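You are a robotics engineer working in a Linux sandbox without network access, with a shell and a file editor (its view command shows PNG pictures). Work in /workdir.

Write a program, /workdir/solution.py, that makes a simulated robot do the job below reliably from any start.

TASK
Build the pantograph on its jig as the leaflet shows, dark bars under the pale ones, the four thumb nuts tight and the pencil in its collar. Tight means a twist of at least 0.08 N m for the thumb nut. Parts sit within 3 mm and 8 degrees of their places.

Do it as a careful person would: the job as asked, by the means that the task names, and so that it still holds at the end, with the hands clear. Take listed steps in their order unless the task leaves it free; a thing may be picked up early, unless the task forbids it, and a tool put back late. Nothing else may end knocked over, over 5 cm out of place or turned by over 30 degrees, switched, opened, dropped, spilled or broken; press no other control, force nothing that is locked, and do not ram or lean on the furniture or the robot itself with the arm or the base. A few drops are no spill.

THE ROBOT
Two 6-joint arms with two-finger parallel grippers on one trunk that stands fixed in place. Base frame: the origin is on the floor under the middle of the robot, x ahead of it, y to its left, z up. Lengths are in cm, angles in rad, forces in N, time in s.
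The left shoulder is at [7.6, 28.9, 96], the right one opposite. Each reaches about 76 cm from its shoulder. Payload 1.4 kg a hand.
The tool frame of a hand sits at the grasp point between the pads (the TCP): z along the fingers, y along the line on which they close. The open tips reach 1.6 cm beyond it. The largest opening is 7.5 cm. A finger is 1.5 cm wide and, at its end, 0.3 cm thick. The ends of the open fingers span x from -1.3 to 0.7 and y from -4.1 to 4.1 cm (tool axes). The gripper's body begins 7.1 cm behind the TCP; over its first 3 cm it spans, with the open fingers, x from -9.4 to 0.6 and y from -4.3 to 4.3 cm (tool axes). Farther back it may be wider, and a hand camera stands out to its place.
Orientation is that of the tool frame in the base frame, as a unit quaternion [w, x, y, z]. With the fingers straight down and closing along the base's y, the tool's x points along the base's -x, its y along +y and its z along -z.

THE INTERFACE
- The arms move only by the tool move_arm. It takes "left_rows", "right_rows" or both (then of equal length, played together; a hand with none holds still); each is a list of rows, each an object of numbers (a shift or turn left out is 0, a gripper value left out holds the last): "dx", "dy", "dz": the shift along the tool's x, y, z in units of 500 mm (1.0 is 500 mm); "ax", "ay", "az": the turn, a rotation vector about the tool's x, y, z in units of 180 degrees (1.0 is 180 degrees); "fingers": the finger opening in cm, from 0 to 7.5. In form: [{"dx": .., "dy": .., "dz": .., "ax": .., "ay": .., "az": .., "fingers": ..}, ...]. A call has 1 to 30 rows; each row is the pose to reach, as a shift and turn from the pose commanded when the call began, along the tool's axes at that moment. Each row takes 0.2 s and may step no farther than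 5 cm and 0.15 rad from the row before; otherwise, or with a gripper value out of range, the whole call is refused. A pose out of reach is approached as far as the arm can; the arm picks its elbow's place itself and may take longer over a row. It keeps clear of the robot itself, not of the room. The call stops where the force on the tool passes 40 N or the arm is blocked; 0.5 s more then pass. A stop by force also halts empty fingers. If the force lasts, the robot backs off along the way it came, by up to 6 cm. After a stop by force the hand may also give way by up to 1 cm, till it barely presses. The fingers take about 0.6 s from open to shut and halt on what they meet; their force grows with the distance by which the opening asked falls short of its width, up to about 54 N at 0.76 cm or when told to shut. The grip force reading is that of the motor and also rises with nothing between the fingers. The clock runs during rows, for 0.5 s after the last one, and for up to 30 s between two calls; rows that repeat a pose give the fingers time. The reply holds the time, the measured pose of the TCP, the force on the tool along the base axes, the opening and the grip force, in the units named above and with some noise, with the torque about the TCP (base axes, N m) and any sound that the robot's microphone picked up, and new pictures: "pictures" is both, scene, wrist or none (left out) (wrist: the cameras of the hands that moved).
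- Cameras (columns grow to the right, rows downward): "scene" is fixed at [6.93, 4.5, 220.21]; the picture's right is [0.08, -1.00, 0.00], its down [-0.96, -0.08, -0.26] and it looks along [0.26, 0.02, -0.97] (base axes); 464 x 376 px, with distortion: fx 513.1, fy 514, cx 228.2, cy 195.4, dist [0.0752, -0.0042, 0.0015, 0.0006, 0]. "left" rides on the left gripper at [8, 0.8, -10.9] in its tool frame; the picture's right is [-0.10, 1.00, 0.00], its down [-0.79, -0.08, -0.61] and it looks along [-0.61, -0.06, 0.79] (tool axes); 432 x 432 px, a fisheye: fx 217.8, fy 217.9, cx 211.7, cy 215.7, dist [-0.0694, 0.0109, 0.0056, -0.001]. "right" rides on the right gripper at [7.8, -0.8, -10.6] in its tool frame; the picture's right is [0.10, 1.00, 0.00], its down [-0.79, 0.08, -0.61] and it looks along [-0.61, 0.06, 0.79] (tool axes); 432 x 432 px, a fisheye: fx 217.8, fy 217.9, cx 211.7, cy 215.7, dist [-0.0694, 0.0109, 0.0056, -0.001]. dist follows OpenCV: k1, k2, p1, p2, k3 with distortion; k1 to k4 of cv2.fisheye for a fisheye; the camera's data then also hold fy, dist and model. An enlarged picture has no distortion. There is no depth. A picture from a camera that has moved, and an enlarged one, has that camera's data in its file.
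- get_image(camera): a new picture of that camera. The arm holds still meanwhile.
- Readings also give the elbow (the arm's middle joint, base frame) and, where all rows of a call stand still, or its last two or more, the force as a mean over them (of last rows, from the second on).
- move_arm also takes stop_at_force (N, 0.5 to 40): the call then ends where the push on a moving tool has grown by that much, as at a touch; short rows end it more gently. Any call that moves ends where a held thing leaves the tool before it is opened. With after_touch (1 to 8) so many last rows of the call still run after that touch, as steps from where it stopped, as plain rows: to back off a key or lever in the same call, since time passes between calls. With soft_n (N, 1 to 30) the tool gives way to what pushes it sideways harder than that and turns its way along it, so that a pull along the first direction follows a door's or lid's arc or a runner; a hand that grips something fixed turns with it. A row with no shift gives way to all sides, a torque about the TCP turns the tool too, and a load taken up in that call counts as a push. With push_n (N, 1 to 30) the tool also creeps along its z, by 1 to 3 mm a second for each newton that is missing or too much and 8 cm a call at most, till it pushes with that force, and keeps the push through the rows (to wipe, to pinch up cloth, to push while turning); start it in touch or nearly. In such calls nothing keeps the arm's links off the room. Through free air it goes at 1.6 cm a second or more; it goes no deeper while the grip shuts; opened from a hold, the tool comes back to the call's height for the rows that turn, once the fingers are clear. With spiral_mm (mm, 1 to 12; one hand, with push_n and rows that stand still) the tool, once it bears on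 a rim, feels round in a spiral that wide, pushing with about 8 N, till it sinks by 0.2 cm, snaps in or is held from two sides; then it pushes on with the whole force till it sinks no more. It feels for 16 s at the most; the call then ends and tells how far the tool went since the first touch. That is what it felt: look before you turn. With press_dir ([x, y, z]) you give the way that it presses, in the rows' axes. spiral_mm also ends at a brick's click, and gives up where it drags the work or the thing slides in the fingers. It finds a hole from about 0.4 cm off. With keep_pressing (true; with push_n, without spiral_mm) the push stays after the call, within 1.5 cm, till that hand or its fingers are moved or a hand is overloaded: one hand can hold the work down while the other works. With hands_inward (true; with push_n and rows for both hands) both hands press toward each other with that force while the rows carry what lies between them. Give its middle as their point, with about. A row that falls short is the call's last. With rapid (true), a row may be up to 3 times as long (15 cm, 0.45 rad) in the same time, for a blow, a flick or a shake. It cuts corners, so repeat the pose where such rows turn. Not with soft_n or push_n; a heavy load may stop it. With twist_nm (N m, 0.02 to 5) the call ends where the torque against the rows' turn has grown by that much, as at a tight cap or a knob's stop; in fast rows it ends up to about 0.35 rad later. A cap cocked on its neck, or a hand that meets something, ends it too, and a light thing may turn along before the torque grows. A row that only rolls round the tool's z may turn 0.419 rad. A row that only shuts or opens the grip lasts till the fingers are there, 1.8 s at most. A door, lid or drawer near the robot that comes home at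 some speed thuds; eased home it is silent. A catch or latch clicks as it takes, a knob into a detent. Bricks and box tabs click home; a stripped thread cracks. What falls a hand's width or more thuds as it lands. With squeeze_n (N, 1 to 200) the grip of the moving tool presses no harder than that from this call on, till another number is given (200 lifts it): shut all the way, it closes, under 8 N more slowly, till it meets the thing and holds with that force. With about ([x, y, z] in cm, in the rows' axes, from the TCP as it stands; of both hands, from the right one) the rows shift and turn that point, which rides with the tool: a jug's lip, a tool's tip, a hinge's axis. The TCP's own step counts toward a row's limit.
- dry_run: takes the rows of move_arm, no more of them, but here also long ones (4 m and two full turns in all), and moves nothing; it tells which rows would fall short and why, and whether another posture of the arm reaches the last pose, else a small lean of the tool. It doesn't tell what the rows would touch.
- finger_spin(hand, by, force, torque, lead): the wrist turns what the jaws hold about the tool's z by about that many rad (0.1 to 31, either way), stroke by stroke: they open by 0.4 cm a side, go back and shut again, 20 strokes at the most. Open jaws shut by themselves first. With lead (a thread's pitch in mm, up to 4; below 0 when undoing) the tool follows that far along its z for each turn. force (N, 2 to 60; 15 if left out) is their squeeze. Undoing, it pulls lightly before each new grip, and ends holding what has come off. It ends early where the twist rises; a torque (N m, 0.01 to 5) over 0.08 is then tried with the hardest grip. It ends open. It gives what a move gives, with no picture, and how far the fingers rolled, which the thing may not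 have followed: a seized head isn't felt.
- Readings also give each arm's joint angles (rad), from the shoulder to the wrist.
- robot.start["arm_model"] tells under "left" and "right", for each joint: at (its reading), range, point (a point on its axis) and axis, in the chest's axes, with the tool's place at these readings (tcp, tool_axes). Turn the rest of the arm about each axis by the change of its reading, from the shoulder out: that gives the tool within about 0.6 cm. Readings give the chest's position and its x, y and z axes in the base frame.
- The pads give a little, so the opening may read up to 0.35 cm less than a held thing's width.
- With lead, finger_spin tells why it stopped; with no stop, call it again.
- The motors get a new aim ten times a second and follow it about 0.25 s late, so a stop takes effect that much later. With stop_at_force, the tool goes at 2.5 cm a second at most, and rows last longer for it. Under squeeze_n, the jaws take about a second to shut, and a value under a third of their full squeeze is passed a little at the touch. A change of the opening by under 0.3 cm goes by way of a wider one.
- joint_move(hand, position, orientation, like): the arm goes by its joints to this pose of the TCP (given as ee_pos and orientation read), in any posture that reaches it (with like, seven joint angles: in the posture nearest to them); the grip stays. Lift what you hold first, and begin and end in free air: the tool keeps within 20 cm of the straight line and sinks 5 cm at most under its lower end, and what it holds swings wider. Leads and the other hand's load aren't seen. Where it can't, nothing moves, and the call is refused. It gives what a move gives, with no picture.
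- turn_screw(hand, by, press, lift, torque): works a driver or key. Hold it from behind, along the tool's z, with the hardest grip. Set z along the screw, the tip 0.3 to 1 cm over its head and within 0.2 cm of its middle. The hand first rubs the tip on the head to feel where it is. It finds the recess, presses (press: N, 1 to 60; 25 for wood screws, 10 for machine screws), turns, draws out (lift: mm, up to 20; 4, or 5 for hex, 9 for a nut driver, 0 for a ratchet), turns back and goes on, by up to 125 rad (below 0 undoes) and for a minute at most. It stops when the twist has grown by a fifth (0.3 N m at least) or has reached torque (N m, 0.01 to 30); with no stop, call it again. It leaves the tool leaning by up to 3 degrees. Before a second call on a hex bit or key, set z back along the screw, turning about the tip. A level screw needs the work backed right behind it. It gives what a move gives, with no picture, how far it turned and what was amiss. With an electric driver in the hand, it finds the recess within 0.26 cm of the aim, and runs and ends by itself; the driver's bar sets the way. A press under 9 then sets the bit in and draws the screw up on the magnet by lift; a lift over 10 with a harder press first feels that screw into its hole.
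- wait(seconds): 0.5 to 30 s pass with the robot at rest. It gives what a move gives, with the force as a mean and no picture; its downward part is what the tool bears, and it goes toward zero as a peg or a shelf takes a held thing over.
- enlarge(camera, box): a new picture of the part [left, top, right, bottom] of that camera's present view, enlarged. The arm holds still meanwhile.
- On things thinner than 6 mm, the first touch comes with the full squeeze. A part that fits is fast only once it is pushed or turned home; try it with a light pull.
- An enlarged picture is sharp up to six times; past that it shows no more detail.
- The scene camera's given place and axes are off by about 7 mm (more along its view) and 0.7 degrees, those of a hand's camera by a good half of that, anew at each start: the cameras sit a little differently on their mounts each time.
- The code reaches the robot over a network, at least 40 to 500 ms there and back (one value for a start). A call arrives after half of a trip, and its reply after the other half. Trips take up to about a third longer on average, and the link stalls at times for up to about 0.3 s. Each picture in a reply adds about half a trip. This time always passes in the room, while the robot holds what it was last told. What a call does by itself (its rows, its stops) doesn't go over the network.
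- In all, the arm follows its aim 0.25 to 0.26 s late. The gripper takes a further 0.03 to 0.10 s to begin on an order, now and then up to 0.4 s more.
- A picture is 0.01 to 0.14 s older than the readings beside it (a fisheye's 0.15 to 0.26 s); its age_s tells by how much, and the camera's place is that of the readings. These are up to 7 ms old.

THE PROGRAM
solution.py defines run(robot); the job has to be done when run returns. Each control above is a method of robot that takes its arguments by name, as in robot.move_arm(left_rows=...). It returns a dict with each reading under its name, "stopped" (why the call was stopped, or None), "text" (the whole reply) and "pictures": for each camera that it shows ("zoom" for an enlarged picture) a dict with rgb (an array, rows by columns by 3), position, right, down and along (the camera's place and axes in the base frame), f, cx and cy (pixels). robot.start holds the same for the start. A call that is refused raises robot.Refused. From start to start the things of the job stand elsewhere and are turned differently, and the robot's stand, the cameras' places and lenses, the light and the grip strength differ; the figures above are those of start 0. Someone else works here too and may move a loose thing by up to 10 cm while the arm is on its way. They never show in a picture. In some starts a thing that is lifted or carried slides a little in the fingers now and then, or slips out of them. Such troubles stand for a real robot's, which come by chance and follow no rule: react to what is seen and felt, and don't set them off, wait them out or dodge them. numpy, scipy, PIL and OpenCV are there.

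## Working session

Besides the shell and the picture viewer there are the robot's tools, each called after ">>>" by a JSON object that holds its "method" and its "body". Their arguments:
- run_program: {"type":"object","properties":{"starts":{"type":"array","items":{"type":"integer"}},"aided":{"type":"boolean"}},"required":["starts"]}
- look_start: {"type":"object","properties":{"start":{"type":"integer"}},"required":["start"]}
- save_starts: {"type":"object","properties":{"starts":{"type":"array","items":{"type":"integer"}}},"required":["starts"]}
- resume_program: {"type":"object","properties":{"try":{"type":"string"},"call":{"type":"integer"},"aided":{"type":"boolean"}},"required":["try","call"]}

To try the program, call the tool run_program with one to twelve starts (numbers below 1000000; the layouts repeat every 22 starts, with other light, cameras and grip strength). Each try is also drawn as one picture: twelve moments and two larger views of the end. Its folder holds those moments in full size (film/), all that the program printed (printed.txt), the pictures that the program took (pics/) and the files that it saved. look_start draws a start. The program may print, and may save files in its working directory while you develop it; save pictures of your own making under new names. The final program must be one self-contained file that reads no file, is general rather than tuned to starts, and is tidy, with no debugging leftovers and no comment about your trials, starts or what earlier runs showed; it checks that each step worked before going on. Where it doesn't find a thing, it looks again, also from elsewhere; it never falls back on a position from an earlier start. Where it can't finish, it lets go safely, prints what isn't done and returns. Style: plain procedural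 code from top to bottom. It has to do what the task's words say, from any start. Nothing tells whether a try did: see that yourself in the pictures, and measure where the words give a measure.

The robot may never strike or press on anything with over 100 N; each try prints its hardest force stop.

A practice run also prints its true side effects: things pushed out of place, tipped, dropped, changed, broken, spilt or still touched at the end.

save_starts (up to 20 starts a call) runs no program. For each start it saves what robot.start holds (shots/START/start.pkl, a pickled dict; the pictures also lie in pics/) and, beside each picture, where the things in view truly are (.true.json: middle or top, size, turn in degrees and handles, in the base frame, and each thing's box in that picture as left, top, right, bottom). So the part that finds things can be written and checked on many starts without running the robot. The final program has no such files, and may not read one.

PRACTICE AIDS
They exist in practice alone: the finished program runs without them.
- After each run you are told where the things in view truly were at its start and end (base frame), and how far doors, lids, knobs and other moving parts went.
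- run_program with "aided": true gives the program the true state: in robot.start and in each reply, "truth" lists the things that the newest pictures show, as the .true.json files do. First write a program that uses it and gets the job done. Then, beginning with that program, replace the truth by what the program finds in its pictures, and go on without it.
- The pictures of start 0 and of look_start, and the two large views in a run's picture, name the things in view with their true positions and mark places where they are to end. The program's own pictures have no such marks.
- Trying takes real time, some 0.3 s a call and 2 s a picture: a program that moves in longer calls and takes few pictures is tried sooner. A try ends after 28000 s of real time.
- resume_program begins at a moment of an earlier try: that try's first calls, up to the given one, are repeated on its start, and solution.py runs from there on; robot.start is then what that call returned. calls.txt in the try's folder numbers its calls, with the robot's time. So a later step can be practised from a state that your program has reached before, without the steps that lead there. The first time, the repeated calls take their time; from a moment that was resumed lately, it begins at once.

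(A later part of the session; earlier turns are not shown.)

```bash
cd /workdir && ls && wc -l src/*.py && cat src/00_head.py src/10_geometry.py src/20_shapes.py src/30_fit.py
```

```text
dev_tail.py
e1.py
e2.py
e3.py
ed.py
exp_head.py
geo.py
lib.py
meas.py
mk.sh
mont.py
ov.py
pics
runs
shots
solution.py
src
start0
sy.sh
t1.py
t10.py
t11.py
t12.py
t13.py
t13b.py
t13c.py
t14.py
t15.py
t16.py
t2.py
t3.py
t4.py
t5.py
t6.py
t7.py
t8.py
t9.py
tmp
   43 src/00_head.py
  152 src/10_geometry.py
  163 src/20_shapes.py
  130 src/30_fit.py
  204 src/40_belief.py
  143 src/45_move.py
  108 src/50_look.py
  189 src/55_find.py
  187 src/60_plan.py
  287 src/70_work.py
   86 src/90_run.py
 1692 total
"""Builds the pantograph on its jig."""
import functools
import itertools
import time

import cv2
import numpy as np
from numpy.linalg import inv, norm
from scipy.linalg import block_diag
from scipy.spatial import ConvexHull
from scipy.spatial.transform import Rotation

TABLE = 74.0                      # height of the table top
PITCH = 11.2                      # from hole to hole in a bar
BOARD, SOCKET_FLOOR = 2.0, 1.2    # heights on the jig, above the table
BLOCK, STUD = 2.4, 4.55           # heights on a post
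BAR = 0.6                         # thickness of a bar
NUT = 1.4                         # height of a nut
NUT_LOOSE, NUT_TIGHT = 5.4, 4.8   # its underside above the table, before and after it is screwed down
THREAD = 0.1                      # its way in one turn
PENCIL = 8.5                      # length of the pencil
POINTS = {name: np.array([7.8 * i, 8.037 * j + 0.5]) for name, (i, j) in dict(
    anchor=(-2, -1), left=(-1, 0), apex=(0, 1), right=(1, 0), ring=(2, -1), base=(0, -1)).items()}
SOCKETS = ("apex", "left", "right", "base")
BARS = {"long dark bar": ("anchor", "left", "apex"), "short dark bar": ("base", "right"),
        "short pale bar": ("left", "base"), "long pale bar": ("apex", "right", "ring")}
STEPS = ([("post", (point,)) for point in SOCKETS] + list(BARS.items())
         + [("nut", (point,)) for point in SOCKETS] + [("pencil", ("ring",))])
WIDTHS = {"post": 1.6, "nut": 2.2, "pencil": 0.75, **dict.fromkeys(BARS, 2.0)}

# Colours, as logarithms of their ratios to the table's.
WOOD, DARK_WOOD = np.log([1.06, 0.93, 0.73]), np.log([0.60, 0.44, 0.40])
BLACK, STEEL = np.log([0.25, 0.24, 0.25]), np.log([0.72, 0.70, 0.68])
BRASS, RED = np.log([0.80, 0.62, 0.24]), np.log([0.90, 0.32, 0.25])


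class Mishap(Exception):
    """A step didn't work as it should."""


def expect(condition, trouble):
    if not condition:
        raise Mishap(trouble)


# ---------------------------------------------------------------- geometry

def pose(turn=None, place=(0, 0, 0)):
    T = np.eye(4)
    if turn is not None:
        T[:3, :3] = turn
    T[:3, 3] = place
    return T


def rotation(vector):
    return cv2.Rodrigues(np.array(vector, float))[0]


def rotation_vector(turn):
    return Rotation.from_matrix(turn).as_rotvec()


def upright(place, yaw=0.0):
    return pose(rotation([0, 0, yaw]), place)


def shift(x, y, z):
    return pose(None, (x, y, z))


def twist(v):
    """The pose of a shift v[:3] and a turn v[3:]."""
    return pose(rotation(v[3:6]), v[:3])


def untwist(T):
    return np.r_[T[:3, 3], rotation_vector(T[:3, :3])]


def difference(to, of):
    """Shift and turn, along the base axes, that lead from one pose to another."""
    return np.r_[to[:3, 3] - of[:3, 3], rotation_vector(to[:3, :3] @ of[:3, :3].T)]


def displaced(T, v):
    return pose(rotation(v[3:]) @ T[:3, :3], T[:3, 3] + v[:3])


def apply(T, points):
    return np.asarray(points, float) @ T[:3, :3].T + T[:3, 3]


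def adjoint(T):
    """Takes a small twist in the frame T to the frame that T is given in."""
    A = np.zeros((6, 6))
    A[:3, :3] = A[3:, 3:] = T[:3, :3]
    A[:3, 3:] = np.cross(T[:3, 3], T[:3, :3].T).T
    return A


def unit(v):
    v = np.asarray(v, float)
    return v / (norm(v, axis=-1, keepdims=True) + 1e-12)


def yaw_of(T):
    return np.arctan2(T[1, 0], T[0, 0])


def lean(T):
    """The angle between a tool's fingers and straight down."""
    return np.arccos(np.clip(-T[2, 2], -1, 1))


def wrapped(angle, period=2 * np.pi):
    return (angle + period / 2) % period - period / 2


def spread(x, y, z, about_x, about_y, about_z):
    """A pose covariance from deviations in cm and degrees."""
    return np.diag(np.r_[x, y, z, np.radians([about_x, about_y, about_z])] ** 2)


def along_axes(T, doubt):
    """A pose covariance along the axes of the pose T."""
    turn = block_diag(T[:3, :3], T[:3, :3])
    return turn.T @ doubt @ turn


# ---------------------------------------------------------------- cameras

def given_camera(pic):
    axes = np.array([pic["right"], pic["down"], pic["along"]], float).T
    return pose(Rotation.from_matrix(axes).as_matrix(), pic["position"])


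def lens_scale(k, s):
    return 1 + s * (k[0] + s * (k[1] + s * (k[2] + s * k[3])))


def radial_lens(k, a, b):
    s = np.minimum(a * a + b * b, 4)
    scale = lens_scale([k[0], k[1], k[4], 0], s)
    return (a * scale + 2 * k[2] * a * b + k[3] * (s + 2 * a * a),
            b * scale + k[2] * (s + 2 * b * b) + 2 * k[3] * a * b)


def lens_middle(pic):
    """cx and cy count from the picture's corner, and a fisheye's picture lies a trifle off its enlargements."""
    return np.array([pic["cx"], pic["cy"]]) - ([0.7, 0.6] if pic.get("model") == "fisheye" else 0.5)


def project(pic, points):
    """Pixels of points given in the camera's frame."""
    x, y, z = np.moveaxis(np.asarray(points, float), -1, 0)
    if pic.get("model") == "fisheye":
        r = np.hypot(x, y) + 1e-12
        angle = np.minimum(np.arctan2(r, z), 1.7)
        scale = angle * lens_scale(pic["dist"], angle * angle) / r
        a, b = x * scale, y * scale
    else:
        a, b = x / np.maximum(z, 1e-2), y / np.maximum(z, 1e-2)
        if "dist" in pic:
            a, b = radial_lens(pic["dist"], a, b)
    return np.stack([pic["f"] * a, pic.get("fy", pic["f"]) * b], -1) + lens_middle(pic)


def rays(pic, pixels):
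    """Unit directions, in the camera's frame, of pixels."""
    a, b = np.moveaxis((pixels - lens_middle(pic)) / [pic["f"], pic.get("fy", pic["f"])], -1, 0)
    if pic.get("model") == "fisheye":
        angle = r = np.hypot(a, b) + 1e-12
        for _ in range(8):
            angle = r / lens_scale(pic["dist"], angle * angle)
        return np.stack([a / r * np.sin(angle), b / r * np.sin(angle), np.cos(angle)], -1)
    x, y = a, b
    for _ in range(6 if "dist" in pic else 0):
        u, v = radial_lens(pic["dist"], x, y)
        x, y = x + a - u, y + b - v
    return unit(np.stack([x, y, np.ones_like(x)], -1))


def in_picture(pic, pixels, margin=3):
    rows, columns = pic["rgb"].shape[:2]
    u, v = pixels[..., 0], pixels[..., 1]
    inside = (u > margin) & (v > margin) & (u < columns - 1 - margin) & (v < rows - 1 - margin)
    if pic.get("model") == "fisheye":
        inside &= np.hypot(u - pic["cx"], v - pic["cy"]) < 1.02 * pic["f"] - margin
    return inside


def sample(image, pixels):
    pixels = np.asarray(pixels, np.float32)
    return cv2.remap(image, pixels[..., 0], pixels[..., 1], cv2.INTER_CUBIC, borderMode=cv2.BORDER_REPLICATE)


# ---------------------------------------------------------------- shapes
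# A shape is a list of convex solids and a table of points along its edges. A row of the table holds
# the point, the edge's direction, the normals and colours of the faces left and right of it, the
# length that the point stands for, the width of a printed line (else 0) and how true the edge is.

CREASE = -1.0    # the width of an edge whose sides differ by the light alone, in no known way


def shaded(colour, normal):
    return colour + (normal[2] - 1) * np.array([0.30, 0.34, 0.40])


def edge_points(a, b, normals, colours, step, width=0.0, slack=0.015):
    a, b = np.array(a, float), np.array(b, float)
    count = max(1, int(round(norm(b - a) / step)))
    points = a + (b - a) * (np.arange(count)[:, None] + 0.5) / count
    rest = np.r_[unit(b - a), normals[0], normals[1], colours[0], colours[1], norm(b - a) / count, width, slack]
    return np.c_[points, np.tile(rest, (count, 1))]


def solid(corners, colour, step=0.15, slack=0.015, matt=True, where=None):
    """The convex hull of some corners; where(points) picks the edge points that are to be used."""
    corners = np.array(corners, float)
    hull = ConvexHull(corners)
    normals = hull.equations[:, :3]
    table = []
    for face, (triangle, neighbours) in enumerate(zip(hull.simplices, hull.neighbors)):
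        for k, other in enumerate(neighbours):
            if other > face and normals[face] @ normals[other] < 0.9999:
                a, b = corners[triangle[k - 2]], corners[triangle[k - 1]]
                if (b - a) @ np.cross(normals[face], normals[other]) < 0:
                    a, b = b, a
                pair = normals[[face, other]]
                table.append(edge_points(a, b, pair, [shaded(colour, n) if matt else colour for n in pair],
                                         step, slack=slack))
    table = np.vstack(table)
    middle = corners.mean(0)
    body = dict(planes=np.unique(hull.equations.round(5), axis=0), colour=colour, middle=middle,
                radius=norm(corners - middle, axis=1).max(), corners=corners)
    return [body], table if where is None else table[where(table[:, :3])]


def mark(line, inner, outer, step=0.15, width=0.0, normal=(0, 0, 1), slack=0.01):
    """A line on a surface, with one colour to its left (or, with a width, on it) and one beside."""
    return [], np.vstack([edge_points(a, b, (normal, normal), (inner, outer), step, width, slack)
                          for a, b in zip(line[:-1], line[1:])])


def shape(*pieces):
    return dict(solids=[s for solids, _ in pieces for s in solids], edges=np.vstack([e for _, e in pieces]))


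def circle(radius, z, middle=(0, 0), count=24):
    angles = np.linspace(0, 2 * np.pi, count + 1)
    radius /= np.cos(np.pi / count)
    return np.c_[middle[0] + radius * np.cos(angles), middle[1] + radius * np.sin(angles), np.full(count + 1, z)]


def turned(profile, middle=(0, 0), count=24):
    return np.vstack([circle(radius, z, middle, count)[:-1] for radius, z in profile])


def box(xs, ys, zs):
    return list(itertools.product(xs, ys, zs))


def jig_shape():
    anchor, ring = POINTS["anchor"], POINTS["ring"]
    pieces = [solid(box((-18.48, 18.48), (-11.47, 11.47), (0.15, BOARD - 0.02)), WOOD, 0.5, 0.05,
                    where=lambda p: p[:, 2] > 1.9),
              solid(turned([(1.6, BOARD), (1.6, 2.35), (0.9, 2.58)], anchor), STEEL, 0.4, 0.05, False),
              solid(turned([(0.9, 2.5), (0.9, 3.6)], anchor), STEEL, 0.4, 0.05, False),
              solid(turned([(0.28, 3.6), (0.28, 4.72), (0.18, 4.9)], anchor, 16), STEEL, 0.2, 0.03, False),
              solid(turned([(1.2, BOARD), (1.2, 4.18)], ring), WOOD, 0.3, 0.03),
              mark(circle(0.63, 4.18, ring), WOOD - 0.8, WOOD, slack=0.02)]
    pieces[0][0][0]["hollows"] = 0.6
    for names in BARS.values():
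        a, b = POINTS[names[0]], POINTS[names[-1]]
        end = apply(upright((0, 0, 0), np.arctan2(*(a - b)[::-1]) - np.pi / 2), circle(1.393, 0))[:13]
        outline = np.r_[[*a, BOARD] + end, [*b, BOARD] - end, [*a, BOARD] + end[:1]]
        pieces.append(mark(outline, WOOD - 0.6, WOOD, 0.4, 0.035))
    for name in SOCKETS:
        for k in range(4):
            T = upright([*POINTS[name], BOARD], k * np.pi / 2)
            chamfer = T[:3, :3] @ unit([-1, 0, 0.75])
            pieces.append(mark(apply(T, [[0.85, -0.7, -0.2], [0.85, 0.7, -0.2]]), WOOD - 0.45, WOOD, 0.2,
                               normal=chamfer, slack=0.04))
            pieces.append(mark(apply(T, [[1, -0.8, 0], [1, 0.8, 0]]), WOOD - 0.45, WOOD, 0.2,
                               normal=-chamfer, slack=0.015))
    return shape(*pieces)


def post_shape():
    return shape(solid(box((-0.785, 0.785), (-0.785, 0.785), (0.015, BLOCK - 0.015)), BLACK, matt=False),
                 solid(turned([(0.3, BLOCK), (0.3, 3.5), (0.275, 4.38), (0.18, STUD)], count=16), STEEL,
                       0.1, 0.02, False))


def nut_shape():
    return shape(solid(turned([(1.0, 0.5), (1.09, 0.6), (1.09, 1.29), (1.0, NUT)], count=36), BRASS, 0.2, 0.035, False),
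                 solid(turned([(0.7, 0), (0.7, 0.5)]), BRASS, 0.2, 0.03, False),
                 mark(circle(1.0, NUT, count=36), BRASS - 0.2, BRASS, width=CREASE),
                 mark(circle(0.33, NUT), BRASS - 0.2, BRASS, width=CREASE, slack=0.005))


def bar_shape(name):
    holes = (np.arange(len(BARS[name])) - (len(BARS[name]) - 1) / 2) * PITCH
    colour, ink = (DARK_WOOD, WOOD) if "dark" in name else (WOOD, BLACK)
    ends = [turned([(0.99, 0.01), (0.99, BAR - 0.01)], (x, 0)) for x in (holes[0] - 0.25, holes[-1] + 0.25)]
    pieces = [solid(np.vstack(ends), colour, 0.3, 0.025)]
    for x, point in zip(holes, BARS[name]):
        if point == "ring":
            pieces += [solid(turned([(0.8, BAR), (0.8, 1.97)], (x, 0)), BRASS, matt=False),
                       mark(circle(0.41, 2.0, (x, 0), 16), BRASS - [0.7, 0.7, 0.2], BRASS)]
        else:
            pieces += [mark(circle(0.6, BAR, (x, 0)), BRASS, colour),
                       mark(circle(0.35, BAR, (x, 0), 16), colour - 0.5, BRASS, slack=0.02)]
    for k in range(6 * (len(holes) - 1)):
        if k % 6:
            x = holes[0] + k * PITCH / 6
            pieces.append(mark([[x, -0.45, BAR], [x, 0.45, BAR]], ink, colour, width=0.07))
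    return shape(*pieces)


@functools.cache
def hand_shape(opening):
    """The fingers and the gripper's body, in the tool frame."""
    pieces = [solid(box((-9, 0.6), (-4.8, 4.8), (-9, -6.3)), BLACK, where=lambda p: p[:, 2] > 0),
              solid(box((-7.5, -1), (-3, 3), (-19, -9)), BLACK, where=lambda p: p[:, 2] > 0)]
    # Sections of a finger: z, front, back, inner face, outer face at the front and at the back.
    cuts = [(1.6, 0.5, -0.74, 0.01, 0.24, 0.24), (1.52, 0.6, -0.8, 0.015, 0.275, 0.24),
            (-1.22, 0.6, -3.28, 0.135, 0.77, 0.5), (-4.0, 0.6, -5.8, 0.258, 1.94, 0.7),
            (-6.3, 0.6, -9.4, 0.26, 2.6, 1.0)]
    for side in (-1, 1):
        for part in (cuts[:3], cuts[2:4], cuts[3:]):
            corners = [(x, side * (y + opening / 2), z) for z, front, back, inner, thick, thin in part
                       for x, y in ((front, inner), (front, thick), (back, inner), (back, thin))]
            pieces.append(solid(corners, BLACK, 0.1, matt=False,
                                where=lambda p: (p[:, 2] > -3.9) & (p[:, 0] > -4)))
    return shape(*pieces)


def pencil_shape(foot):
    return shape(solid(turned([(0.375, foot + 1.2), (0.375, foot + PENCIL)], count=16), RED, matt=False),
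                 solid(turned([(0.03, foot), (0.37, foot + 1.2)], count=16), WOOD, slack=0.05))


def block_shape(*contents):
    return shape(solid(turned([(2.19, 0), (2.19, 3.98)], count=36), WOOD, 0.3, 0.03),
                 *[(form["solids"], form["edges"]) for form in contents])


SHAPES = {"jig": jig_shape(), "post": post_shape(), "nut": nut_shape(), "pencil": pencil_shape(0),
          "block": block_shape(), "pencil in block": block_shape(pencil_shape(0.5)),
          **{name: bar_shape(name) for name in BARS}}

# The poses in which a part rests on a level surface: upright, on its side (along x) and upside down.
RESTS = {"post": [pose(), twist([-1.3, 0, 0.785, 0, np.pi / 2, 0])],
         "nut": [pose(), twist([-0.95, 0, 1.1, 0, np.pi / 2, 0]), twist([0, 0, NUT, 0, np.pi, 0])],
         "pencil": [twist([-5.5, 0, 0.375, 0, np.pi / 2, 0])],
         **{kind: [pose()] for kind in ("jig", "pencil in block", *BARS)}}


# ---------------------------------------------------------------- fitting shapes to pictures

HUES = np.array([[1 / 3, 1 / 3, 1 / 3], [1.3, 0, -1.3], [-1, 2, -1]]).T    # lightness, warmth, greenness


def cast(points, bodies):
    """For points in the camera's frame: whether a body hides them, and the colour behind them."""
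    distance, direction = norm(points, axis=1), unit(points)
    hidden, behind = np.zeros(len(points), bool), np.zeros((len(points), 3))
    nearest = np.full(len(points), np.inf)
    for index, (form, T) in enumerate(bodies):
        eye, along = -T[:3, 3] @ T[:3, :3], direction @ T[:3, :3]
        for body in form["solids"]:
            to_middle = body["middle"] - eye
            near = np.flatnonzero(to_middle @ to_middle - (along @ to_middle) ** 2 < body["radius"] ** 2)
            if not len(near):
                continue
            slope = along[near] @ body["planes"][:, :3].T + 1e-12
            reach = -(body["planes"] @ np.r_[eye, 1]) / slope
            enter = np.where(slope < 0, reach, 0).max(1)
            leave = np.where(slope > 0, reach, np.inf).min(1)
            hidden[near] |= np.minimum(leave, distance[near]) - enter > 0.08 + body.get("hollows", 0) * (index == 0)
            first = (leave - enter > 0.05) & (leave > distance[near] + 0.05) & (enter < nearest[near])
            nearest[near[first]], behind[near[first]] = enter[first], body["colour"]
    return hidden, behind


def visible_edges(pics, frame, group, others):
    """Points (in the frame), directions, contrasts and sizes of the edges that should show."""
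    rows = []
    for form, T in group:
        edges = form["edges"]
        view = inv(frame @ T)[:3, 3] - edges[:, :3]
        facing = np.c_[(view * edges[:, 6:9]).sum(1), (view * edges[:, 9:12]).sum(1)] > 0
        points = apply(T, edges[:, :3])
        keep = facing.any(1) & ~(facing.all(1) & (edges[:, 12] == edges[:, 15]))
        keep &= np.any([in_picture(pic, project(pic, apply(frame, points))) for pic in pics], 0)
        rows.append(np.c_[points, edges[:, 3:6] @ T[:3, :3].T, edges[:, 12:], facing][keep])
    rows = np.vstack(rows)
    hidden, behind = cast(apply(frame, rows[:, :3]), [(form, frame @ T) for form, T in group] + others)
    left = np.where(rows[:, 15:16] > 0, rows[:, 6:9], behind)
    right = np.where(rows[:, 16:17] > 0, rows[:, 9:12], behind)
    contrast = (right - left) @ HUES
    return np.c_[rows[:, :6], contrast, rows[:, 12:15]][~hidden & (norm(contrast, axis=1) > 0.15)]


def smooth_colours(pic):
    if "smooth" not in pic:
        pic["smooth"] = cv2.GaussianBlur(pic["rgb"].astype(np.float32), (0, 0), 0.6)
    return pic["smooth"]


def edge_matches(pic, frame, edges, root):
    """Looks across each edge for the three best steps in colour. root spans the doubt about the frame."""
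    edges = edges[in_picture(pic, project(pic, apply(frame, edges[:, :3])))]
    if not len(edges):
        return np.zeros((0, 14))
    points, contrast, (length, width, slack) = edges[:, :3], edges[:, 6:9], edges[:, 9:12].T
    pixels = project(pic, apply(frame, points))
    run = (project(pic, apply(frame, points + 1e-3 * edges[:, 3:6])) - pixels) / 1e-3
    along = unit(run)
    across = along[:, ::-1] * [-1, 1]
    lever = np.stack([((project(pic, apply(frame, points + 1e-3 * axis)) - pixels) * across).sum(1) / 1e-3
                      for axis in np.eye(3)], 1)
    jacobian = np.c_[lever, np.cross(points, lever)]
    scale = norm(lever, axis=1)
    reach = np.clip(2.5 * np.percentile(norm(jacobian @ root, axis=1), 80), 3, 70)
    step = np.maximum(0.5 if reach < 25 else 1.0, width * scale / 4)
    count = int(reach / step.min()) + 5
    offsets = np.arange(-count, count + 1) * step[:, None]
    line = pixels[:, None] + offsets[..., None] * across[:, None]
    span = np.clip(length * norm(run, axis=1) / 3, 0.5, 2)[:, None, None] * along[:, None]
    profile = np.mean([sample(smooth_colours(pic), line + k * span) for k in (-1, 0, 1)], 0)
    hues, light = np.log(np.maximum(profile, 0) + 10) @ HUES, profile.sum(2)
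    is_line = (width > 0)[:, None]
    change = np.where(is_line[..., None], (hues[:, 8:] + hues[:, :-8]) / 2 - hues[:, 4:-4], hues[:, 8:] - hues[:, :-8])
    sharp = np.where(is_line, (light[:, 7:-1] + light[:, 1:-7] - 2 * light[:, 4:-4]) * np.sign(contrast[:, :1]),
                     norm(profile[:, 6:-2] - profile[:, 2:-6], axis=2))
    agree = np.where((width == CREASE)[:, None], norm(change, axis=2),
                     np.maximum((change * unit(contrast)[:, None]).sum(2), 0))
    lopsided = np.where(is_line, 0.5 * norm(hues[:, 8:] - hues[:, :-8], axis=2), 0)
    expected = norm(contrast, axis=1) * np.where(width > 0, np.clip(width * scale / 2.5, 0.1, 1), 1)
    score = np.minimum(agree / (0.6 * expected[:, None]), 1) ** 2
    score *= np.minimum(1.15 * agree / (np.hypot(norm(change, axis=2), 2 * lopsided) + 1e-6), 1) ** 2
    before, at, after = sharp[:, :-2], sharp[:, 1:-1], sharp[:, 2:]
    score = score[:, 1:-1] * ((at >= before) & (at > after))
    exact = offsets[:, 5:-5] + step[:, None] * np.clip(0.5 * (after - before) / (2 * at - before - after + 1e-6), -1, 1)
    best = np.argsort(-score * np.exp(-0.5 * (exact / (reach + 1)) ** 2), axis=1)[:, :3]
    weight = np.minimum(length * norm(run, axis=1), 5) / 5 * np.minimum(norm(contrast, axis=1) / 0.4, 1)
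    weight *= np.where(width > 0, np.minimum(width * scale / 0.35, 1), 1)
    return np.c_[jacobian, np.take_along_axis(exact, best, 1), np.take_along_axis(score, best, 1), weight,
                 np.hypot(0.35, slack * scale)]


def settle(matches, root, start, tries, search):
    """The most likely change (in units of root) from the expected pose, its doubt and the share of edges met."""
    J = matches[:, :6] @ root
    offsets, scores = matches[:, 6:9] + (J @ start)[:, None], matches[:, 9:12]
    weight, noise = matches[:, 12], matches[:, 13]
    x = start + search * np.random.default_rng(0).normal(size=(tries, 6)) * (np.arange(tries) > 0)[:, None]
    for width in np.r_[0.5 * search * 0.7 ** np.arange(12 if search else 0), 0, 0, 0]:
        sigma = np.hypot(noise, width * norm(J, axis=1))
        likely = scores * np.exp(-0.5 * ((offsets - (x @ J.T)[..., None]) / (1.6 * sigma[:, None])) ** 2)
        share = likely / (likely.sum(2, keepdims=True) + 0.15) * (0.3 * weight / sigma ** 2)[:, None]
        information = np.eye(6) + (J.T * share.sum(2)[:, None]) @ J
        x = np.linalg.solve(information, ((share * offsets).sum(2) @ J)[..., None])[..., 0]
    met = likely.max(2) @ weight
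    k = np.argmax(met - 0.5 * (x * x).sum(1))
    return x[k], inv(information[k]), met[k] / weight.sum()


def fit(pics, frame, group, others, doubt):
    """Fits the pose, in the camera's frame, of a rigid group of shapes to pictures from one place.

    group holds shapes with their poses in the frame, others those of further bodies in the camera's;
    doubt is the covariance of the frame along its own axes. Gives pose, doubt and share of edges met.
    """
    root = np.linalg.cholesky(doubt + 1e-12 * np.eye(6))
    x, left, met = np.zeros(6), np.eye(6), 0.0
    for search, tries in ((1.0, 24), (0.25, 2), (0.0, 1), (0.0, 1)):
        now = frame @ twist(root @ x)
        edges = visible_edges(pics, now, group, others)
        window = root * search if search else 1.5 * root @ np.linalg.cholesky(left)
        matches = np.vstack([edge_matches(pic, now, edges, window) for pic in pics])
        if matches[:, 12].sum() < 2:
            return frame, doubt, 0.0
        x, left, met = settle(matches, root, x, tries, search)
    return frame @ twist(root @ x), root @ left @ root.T, met
```

```bash
cd /workdir && cat src/40_belief.py src/45_move.py src/50_look.py
```

```text
# ---------------------------------------------------------------- the arms' kinematics

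HANDS = ("left", "right")
SHOULDER, UPPER_ARM, FOREARM, WRIST, TOOL = 2.0, 26.4, (-6.0, 24.5), 7.4, (4.4, 0, 16.63)
LINKS = np.array([(0, 0, 0), (SHOULDER, 0, 0), (0, 0, UPPER_ARM), (FOREARM[0], 0, FOREARM[1]), (0, 0, WRIST), (0, 0, 0)])
AXES = np.eye(3)[[2, 1, 1, 1, 0, 2]]
STRAIGHT = np.array([0, 0, 0, 0, np.pi / 2, 0])
LIMITS = np.array([(-2.5, -1.45, 0.55, -1.45, 0.15, -1.97), (2.5, 2.0, 2.85, 1.45, 3.0, 1.97)])


def chain(q):
    """The tool's pose in the arm's base, the twist of each joint and the weight's torque on it."""
    T, twists, places = pose(), [], []
    for link, axis, angle in zip(LINKS, AXES, q - STRAIGHT):
        T = T @ pose(rotation(axis * angle), link)
        twists.append(T[:3, :3] @ axis)
        places.append(T[:3, 3])
    axes, places, T = np.array(twists), np.array(places), T @ shift(*TOOL)
    radii = np.r_[places[:5], apply(T, [[-4.4, 0, -11]])] @ [np.cos(q[0]), np.sin(q[0]), 0]
    weights = np.array([0, 0, 0.10, 0.045, 0.08, 0.08])
    torques = [(radii[k:] - radii[k]) @ weights[k:] for k in (1, 2, 3)]
    return T, np.c_[np.cross(places, axes), axes].T, np.r_[0, torques, 0, 0]


def unchain(T):
    """The joint angles for a pose of the tool in the arm's base; out of reach the elbow is straight."""
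    wrist = apply(T, -np.array(TOOL))
    waist = np.arctan2(wrist[1], wrist[0])
    R = rotation([0, 0, -waist]) @ T[:3, :3]
    pitch = np.arctan2(R[0, 2], R[2, 2]) % (2 * np.pi)
    out, up = np.hypot(*wrist[:2]) - WRIST * np.sin(pitch) - SHOULDER, wrist[2] - WRIST * np.cos(pitch)
    forearm = np.hypot(*FOREARM)
    bend = np.arccos(np.clip((out ** 2 + up ** 2 - UPPER_ARM ** 2 - forearm ** 2) / (2 * UPPER_ARM * forearm), -1, 1))
    shoulder = np.arctan2(out, up) - np.arctan2(forearm * np.sin(bend), UPPER_ARM + forearm * np.cos(bend))
    elbow = bend - np.arctan2(*FOREARM)
    return STRAIGHT + [waist, shoulder, elbow, pitch - shoulder - elbow, -np.arcsin(R[1, 2]), np.arctan2(R[1, 0], R[1, 1])]


def leeway(q):
    """How far the joints are from their limits; below zero a pose is out of reach."""
    return min((q - LIMITS[0]).min(), (LIMITS[1] - q).min())


# ---------------------------------------------------------------- what is believed about the cell
# Things form a tree: each has a pose in the frame of what carries it. One Kalman filter holds the
# doubt about all these poses and about the errors in the arms' joints.

things, arms, cell = {}, {}, {}


def new_unknowns(doubt):
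    known = len(cell["doubt"])
    cell["doubt"] = block_diag(cell["doubt"], doubt)
    return slice(known, known + len(doubt))


def put(name, kind, carrier, T, doubt):
    """Sets a thing's pose anew, forgetting what was known of it."""
    if name not in cell["unknowns"]:
        cell["unknowns"][name] = new_unknowns(doubt)
    at = cell["unknowns"][name]
    cell["doubt"][at] = cell["doubt"][:, at] = 0
    cell["doubt"][at, at] = doubt
    things[name] = dict(kind=kind, carrier=carrier, pose=T, at=at)


def loosen(name, doubt):
    """Allows for a thing having moved a little."""
    at = things[name]["at"]
    cell["doubt"][at, at] += doubt


def forget(name):
    """Drops a part from the belief, noting where to begin the search for it."""
    cell["last seen"] = where(name)[:2, 3]
    cell["mounted"] = {step: part for step, part in cell["mounted"].items() if part != name}
    cell["tight"].discard(name)
    del things[name]


def error_terms(q, side):
    """How offset, slack, play and sag add up to the error of each joint."""
    return np.hstack([np.eye(6), np.eye(6), np.diag(side), np.diag(chain(q)[2])])


def locate(name):
    """A thing's pose in the base frame, and its twist for a change of each unknown."""
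    if name is None:
        return pose(), np.zeros((6, len(cell["doubt"])))
    T, G = locate(things[name]["carrier"])
    if name in arms:
        arm = arms[name]
        terms = error_terms(arm["joints"], arm["side"])
        tool, twists, _ = chain(arm["joints"] + terms @ arm["errors"])
        G[:, arm["at"]] = adjoint(T) @ twists @ terms
        T = T @ tool
    T = T @ things[name]["pose"]
    G[:, things[name]["at"]] = adjoint(T)
    return T, G


def where(name, of=None):
    return inv(locate(of)[0]) @ locate(name)[0]


def relation(name, of):
    """A thing's pose in another's frame, and its twist, along its own axes, for each unknown."""
    (T, G), (U, V) = locate(name), locate(of)
    return inv(U) @ T, adjoint(inv(T)) @ (G - V)


def hand_over(name, carrier, doubt, T=None):
    """Lets something else carry a thing from now on; T is its new pose in the base frame, if it has moved."""
    relative, H = relation(name, carrier)
    at, change = things[name]["at"], np.eye(len(cell["doubt"]))
    change[at] = H
    cell["doubt"] = change @ cell["doubt"] @ change.T
    cell["doubt"][at, at] += doubt
    things[name].update(carrier=carrier, pose=relative if T is None else inv(where(carrier)) @ T)


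def learn(H, before, change, after):
    """Takes in that a relation, with the doubt before, has been found changed, with the doubt after."""
    gain = cell["doubt"] @ H.T @ inv(before)
    step = gain @ change
    doubt = cell["doubt"] - gain @ (before - after) @ gain.T
    cell["doubt"] = (doubt + doubt.T) / 2
    for thing in things.values():
        thing["pose"] = thing["pose"] @ twist(step[thing["at"]])
    for arm in arms.values():
        arm["errors"] = arm["errors"] + step[arm["at"]]


def tell(name, of, T, doubt):
    """Takes in that a thing has about the pose T in another's frame."""
    frame, H = relation(name, of)
    before = H @ cell["doubt"] @ H.T + 1e-9 * np.eye(6)
    after = inv(inv(before) + inv(doubt))
    learn(H, before, after @ inv(doubt) @ untwist(inv(frame) @ T), after)


def tool_at(hand, q, side):
    """Where the tool truly is at these readings of the joints."""
    return where(hand + " base") @ chain(q + error_terms(q, side) @ arms[hand]["errors"])[0] @ things[hand]["pose"]


def joints_for(hand, T, side=np.zeros(6)):
    """What the joints will read when the tool truly has this pose."""
    q = unchain(inv(things[hand + " base"]["pose"]) @ T @ inv(things[hand]["pose"]))
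    return q - error_terms(q, side) @ arms[hand]["errors"]


def read_pose(reply, hand):
    w, x, y, z = reply[hand + "_orientation"]
    return pose(Rotation.from_quat([x, y, z, w]).as_matrix(), reply[hand + "_ee_pos"])


def read_joints(reply, hand, base):
    """The joints' readings, refined by the finer reading of the tool's pose."""
    mirror = [-1, 1, 1, 1, -1, -1] if hand == "left" else 1
    q = STRAIGHT + (np.delete(reply[hand + "_joint angles"], 2) - STRAIGHT) * mirror
    T, twists, _ = chain(q)
    weights = np.array([0.08, 0.08, 0.08, 0.8, 0.8, 0.8])
    J = weights[:, None] * (adjoint(shift(*-T[:3, 3])) @ twists)
    return q + np.linalg.solve(J.T @ J + np.eye(6), J.T @ (weights * difference(inv(base) @ read_pose(reply, hand), T)))


def take_readings(reply):
    for hand, arm in arms.items():
        if hand + "_ee_pos" not in reply:
            continue
        q = read_joints(reply, hand, arm["base"])
        way = np.maximum(abs(q - arm["joints"]) - 0.001, 0)
        arm.update(joints=q, opening=reply[hand + "_grip_width"], force=np.array(reply[hand + "_ft_force"]),
                   side=np.tanh((arm["aim"] - q) / (0.15 * FRICTION)) if way.any() or arm["driven"] else arm["side"],
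                   driven=False)
        kept, slack = np.exp(-way / 0.15), np.arange(6, 12) + arm["at"].start
        arm["errors"][6:12] *= kept
        cell["doubt"][slack] *= kept[:, None]
        cell["doubt"][:, slack] *= kept
        cell["doubt"][slack, slack] += (1 - kept ** 2) * np.radians(0.15) ** 2


def begin(robot):
    """Sets up the belief from the first readings."""
    for store in (things, arms, cell):
        store.clear()
    cell.update(robot=robot, doubt=np.zeros((0, 0)), unknowns={}, pictures={}, mounted={}, tight=set(), used={},
                rejected=[], table=np.zeros((2, *CELLS)))
    start = robot.start
    for hand in HANDS:
        base = shift(*start["arm_model"][hand]["point"][0][:2], round(start["chest position"][2], 1))
        q = read_joints(start, hand, base)
        deviations = np.radians(np.repeat([2.0, 0.15, 0.05, 0.15], 6))
        arms[hand] = dict(base=base, joints=q, aim=q, side=np.zeros(6), driven=False, holds=None,
                          friction=FRICTION * [[1, 0.8, 1, 1, 1, 1], [1, 1.3, 1, 1, 1, 1]], at=new_unknowns(np.diag(deviations ** 2)),
                          errors=np.r_[np.zeros(12), -PLAY, np.zeros(6)])
        put(hand + " base", None, None, base, spread(0.4, 0.4, 0.4, 0.3, 0.3, 0.1))
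        put(hand, "hand", hand + " base", pose(), spread(0.2, 0.2, 0.3, 0.3, 0.3, 0.1))
        put(hand + " camera", None, hand, inv(read_pose(start, hand)) @ given_camera(start["pictures"][hand]),
            spread(0.35, 0.35, 0.5, 0.35, 0.35, 0.35))
    take_readings(start)


# ---------------------------------------------------------------- moving

FRICTION = np.radians([0.38, 1.4, 1.0, 0.85, 0.72, 0.8])    # by this much each joint trails its aim
PLAY = np.radians([0.16, 0.1, 0.02, 0.17, 0.17, 0.2])        # and the link trails its motor
JUMP = np.radians([0.12, 0.3, 0.3, 0.12, 0.1, 0.15])         # how inexact a small step of each joint is


def row_to(start, T, fingers):
    step = untwist(inv(start) @ T) / [50, 50, 50, np.pi, np.pi, np.pi]
    row = dict(zip(("dx", "dy", "dz", "ax", "ay", "az"), map(float, step)))
    return row if fingers is None else dict(row, fingers=float(np.clip(fingers, 0, 7.5)))


def send(hand, aims, **options):
    """Plays a list of (joint aims, finger opening or None), one row each unless a step is too long."""
    arm, rows = arms[hand], []
    last, longest = arm["aim"], 3 if options.get("rapid") else 1
    for q, fingers in aims:
        poses = [chain(last + (q - last) * k / 4)[0] for k in range(5)]
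        steps = np.array([difference(b, a) for a, b in zip(poses, poses[1:])]) * 4 / longest
        count = 1 + int(max(norm(steps[:, :3], axis=1).max() / 4.5, norm(steps[:, 3:], axis=1).max() / 0.14))
        rows += [(last + (q - last) * k / count, fingers) for k in range(1, count + 1)]
        last = q
    cell["pictures"].clear()
    while rows:
        start = chain(arm["aim"])[0]
        count = len(list(itertools.takewhile(lambda row: abs(row[0] - arm["aim"]).sum() < 3, rows[:30])))
        part, rows = rows[:count], rows[count:]
        reply = cell["robot"].move_arm(**{hand + "_rows": [row_to(start, chain(q)[0], fingers) for q, fingers in part]},
                                       **options)
        arm.update(aim=part[-1][0], driven=True)
        take_readings(reply)
        if reply["stopped"]:
            arm["aim"] = arm["joints"]
            expect("twist_nm" in options and "twist" in reply["stopped"], reply["stopped"])
            break
    return reply


def follow(hand, path, fingers=None, touching=False, **options):
    """Leads the joints along a path of readings, aiming ahead of it by their friction.

    In free air, what they fall short at the end tells the friction for the next time.
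    """
    arm, aims = arms[hand], []
    side = np.sign(arm["side"])
    for last, q in zip(path, path[1:]):
        moves = abs(q - last) > 3e-4
        turns = moves & (np.sign(q - last) != side)
        side = np.where(moves, np.sign(q - last), side)
        friction = side * np.where(side > 0, *arm["friction"])
        if not aims or (abs(q - last) * turns).max() > 0.01:
            aims.append((last + friction * np.where(moves, 0.85, 0.4), fingers))
        aims.append((q + friction * np.where(moves, 1, 0.4), fingers))
    reply = send(hand, aims + aims[-1:] * 2 + [(path[-1] + 0.4 * friction, fingers)], **options)
    if not touching:
        short = np.clip(side * moves * (path[-1] - arm["joints"]), -0.015, 0.015)
        arm["friction"] = np.clip(arm["friction"] + 0.6 * short * [side > 0, side < 0], 0.3 * FRICTION, 2 * FRICTION)
    return reply


def through(hand, poses):
    """The joints' readings as the tool passes through some poses, without the first."""
    plain = np.array([joints_for(hand, T) for T in poses])
    return [joints_for(hand, T, side) for T, side in zip(poses[1:], np.sign(np.diff(plain, axis=0)))]


def straight(hand, start, end, step):
    change = difference(end, start)
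    count = 1 + int(max(norm(change[:3]) / step, norm(change[3:]) / 0.1))
    return through(hand, [displaced(start, change * k / count) for k in range(count + 1)])


def glide(hand, *poses, step=1.5, **options):
    """Moves the tool through some poses on straight lines."""
    path = [arms[hand]["joints"]]
    for start, end in zip((where(hand),) + poses, poses):
        path += straight(hand, start, end, step)
    return follow(hand, path, **options)


def shut(hand, force):
    send(hand, [(arms[hand]["aim"], 0)] * 2, squeeze_n=force)


def release(hand, opening):
    """Takes the strain out of the arm, then opens the fingers."""
    q = arms[hand]["joints"]
    send(hand, [(q, None), (q, opening)])


def raised(T, height):
    return shift(0, 0, height) @ T


def miss(hand, goal, point):
    """The shift of a point (tool frame) and the turn that would bring the tool to a pose; and each joint's share."""
    T = where(hand)
    twists = adjoint(shift(*-apply(T, point)) @ where(hand + " base")) @ chain(arms[hand]["joints"])[1]
    return difference(goal @ shift(*point), T @ shift(*point)), twists


def home_in(hand, goal, point, tolerance, above=0.0, tries=8):
    """Nudges the fewest joints till the tool has a pose. Tells how many tolerances it is still off.

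    With above, it stays that much higher, at the place from which the shoulder alone lowers it to the pose.
    """
    arm = arms[hand]
    tolerance = np.r_[tolerance[:3], np.radians(tolerance[3:])]
    for attempt in range(tries + 1):
        error, J = miss(hand, goal, point)
        weigh = np.eye(6)
        if above:
            weigh[[0, 1, 3, 4], 2] = -J[[0, 1, 3, 4], 1] / J[2, 1]
        error, J = (weigh @ error + [0, 0, above, 0, 0, 0]) / tolerance, weigh @ J / tolerance[:, None]
        best, change = error @ error - 0.3, None
        for chosen in itertools.product((0, 1), repeat=6):
            step = np.linalg.lstsq(J * chosen, error, rcond=1e-9)[0] * chosen
            cost = norm(error - J @ step) ** 2 + norm(J * chosen * JUMP) ** 2 * 0.4
            if cost < best:
                best, change = cost, step
        if abs(error).max() < 1 or change is None or attempt == tries:
            break
        change += (change != 0) * (arm["side"] - np.sign(change)) * arm["errors"][12:18]
        follow(hand, [arm["joints"], arm["joints"] + change])
    return abs(error).max()


def lower_by_shoulder(hand, depth):
    """Lowers the tool while friction keeps all other joints just where they are."""
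    _, J = miss(hand, where(hand), (0, 0, 1))
    q = arms[hand]["joints"]
    follow(hand, list(np.linspace(q, q - np.eye(6)[1] * depth / J[2, 1], 4)), touching=True)


def rock(hand):
    """Rocks the wrist while the shoulder presses lightly, so that a part slides off the edge it has met."""
    middle = arms[hand]["aim"] + FRICTION * [0, 0.7, 0, 0, 0, 0]
    swing = (FRICTION + np.radians(1.3)) * [0, 0, 0, 1, 1, 1]
    rates = 2 * np.pi / np.array([1, 1, 1, 6, 4, 9])
    send(hand, [(middle + swing * np.sin(rates * k) * min(1, k / 5, (18 - k) / 6), None) for k in range(19)])


# ---------------------------------------------------------------- looking

SEEN = 0.35    # the share of a thing's edges that must be met for it to count as seen


def shape_of(name):
    kind = things[name]["kind"]
    return hand_shape(round(arms[name]["opening"], 2)) if kind == "hand" else SHAPES.get(kind)


def picture(hand, box=None):
    """What a hand's camera sees, or a box of that enlarged, once the arm has come to rest."""
    if not cell["pictures"]:
        time.sleep(0.25)
    if (hand, box) not in cell["pictures"]:
        robot = cell["robot"]
        reply = robot.enlarge(camera=hand, box=list(box)) if box else robot.get_image(camera=hand)
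        cell["pictures"][hand, box] = reply["pictures"]["zoom" if box else hand]
    return cell["pictures"][hand, box]


def close_up(hand, place, radius):
    """An enlarged picture round a place in the base frame, in a list that is empty if it is out of view."""
    lens = cell["robot"].start["pictures"][hand]
    point = apply(inv(where(hand + " camera")), place)
    pixel, size = project(lens, point), np.array(lens["rgb"].shape[1::-1])
    if point[2] < 1 or not in_picture(lens, pixel):
        return []
    half = np.clip(lens["f"] * radius / norm(point) / size[0], 1 / 12, 1 / 4) * size
    middle = np.clip(pixel, half, size - half)
    return [picture(hand, tuple(np.r_[middle - half, middle + half].astype(int).tolist()))]


def match(hand, name, pics, moved=0.0):
    """Fits a thing to pictures. Gives the share of its edges that are met, and what could be learnt."""
    frame, H = relation(name, hand + " camera")
    view = unit(frame[:3, 3]) @ frame[:3, :3]
    noise = spread(0.012, 0.012, 0.012, 0.1, 0.1, 0.05)
    if things[name]["kind"] in ("jig", *BARS):
        noise[:3, :3] += np.outer(view, view) * (0.003 * norm(frame[:3, 3])) ** 2
    else:
        noise += block_diag(np.outer(view, view) * (0.01 * norm(frame[:3, 3])) ** 2, np.eye(3) * 0.007 ** 2)
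    before = H @ cell["doubt"] @ H.T + noise + moved
    to_camera = inv(where(hand + " camera"))
    others = [(shape_of(body), to_camera @ where(body)) for body in things if body != name and shape_of(body)]
    found, after, met = fit(pics, frame, [(shape_of(name), pose())], others, before) if pics else (frame, before, 0.0)
    return met, (H, before, untwist(inv(frame) @ found), after)


def at_pads(name, hand, doubt):
    """A covariance given along the tool's axes between the fingertips, in a part's frame."""
    to_part = adjoint(where(hand, name) @ shift(0, 0, 1.2))
    return to_part @ doubt @ to_part.T


def stray(name):
    """The doubt about a thing that may have slid in the fingers, sit high on the jig or have been nudged."""
    thing = things[name]
    if thing["carrier"] in arms:
        return at_pads(name, thing["carrier"], spread(0.15, 0.01, 0.15, 0.3, 3, 0.3))
    if thing["carrier"] == "jig":
        return spread(0.04, 0.04, 0.25, 1.5, 1.5, 0.5)
    if name == "jig":
        return spread(0.2, 0.2, 0.01, 0.02, 0.02, 0.7)
    return along_axes(where(name), spread(0.2, 0.2, 0.03, 0.5, 0.5, 3))


def observe(hand, name, pics, strays=(0, 1, 4)):
    """Learns a thing's pose from pictures, allowing that it has moved if it fits clearly better so. Is it seen?"""
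    fits = []
    for size in strays:
        moved = stray(name) * size ** 2
        met, lesson = match(hand, name, pics, moved)
        surprise = lesson[2] @ inv(lesson[1]) @ lesson[2]
        fits.append((met - 0.06 * len(fits) - 0.004 * max(surprise - 20, 0), moved, lesson))
    score, moved, lesson = max(fits, key=lambda option: option[0])
    if score > SEEN:
        loosen(name, moved)
        learn(*lesson)
    return score > SEEN


def pictures_of(hand, name):
    """The pictures that show a thing best from where a hand is."""
    kind = things[name]["kind"]
    if kind == "jig":
        return [picture(hand)] + close_up(hand, where(name)[:3, 3], 16)
    if kind in BARS:
        near = np.clip(where(hand, name)[0, 3], -PITCH / 2, PITCH / 2) * (len(BARS[kind]) > 2)
        return [picture(hand)] + close_up(hand, apply(where(name), (near, 0, BAR)), 8)
    height, radius = {"post": (2.2, 3.2), "nut": (0.8, 2.6)}.get(kind, (4.5, 5.5))
    return close_up(hand, apply(where(name), (0, 0, height)), radius)


def look_at(hand, name, **options):
    return observe(hand, name, pictures_of(hand, name), **options)


def look_round(hand, point=None):
    """Takes the hand's bearings from the jig, with a close-up of one point, and notes where the table is bare."""
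    pics = close_up(hand, apply(where("jig"), [*POINTS[point], BOARD]), 3.5) if point else []
    seen = observe(hand, "jig", [picture(hand)] + pics)
    if seen:
        maps, weight = from_above(hand, TABLE)
        cell["table"] += [maps["table"] * weight, weight]
    return seen
```

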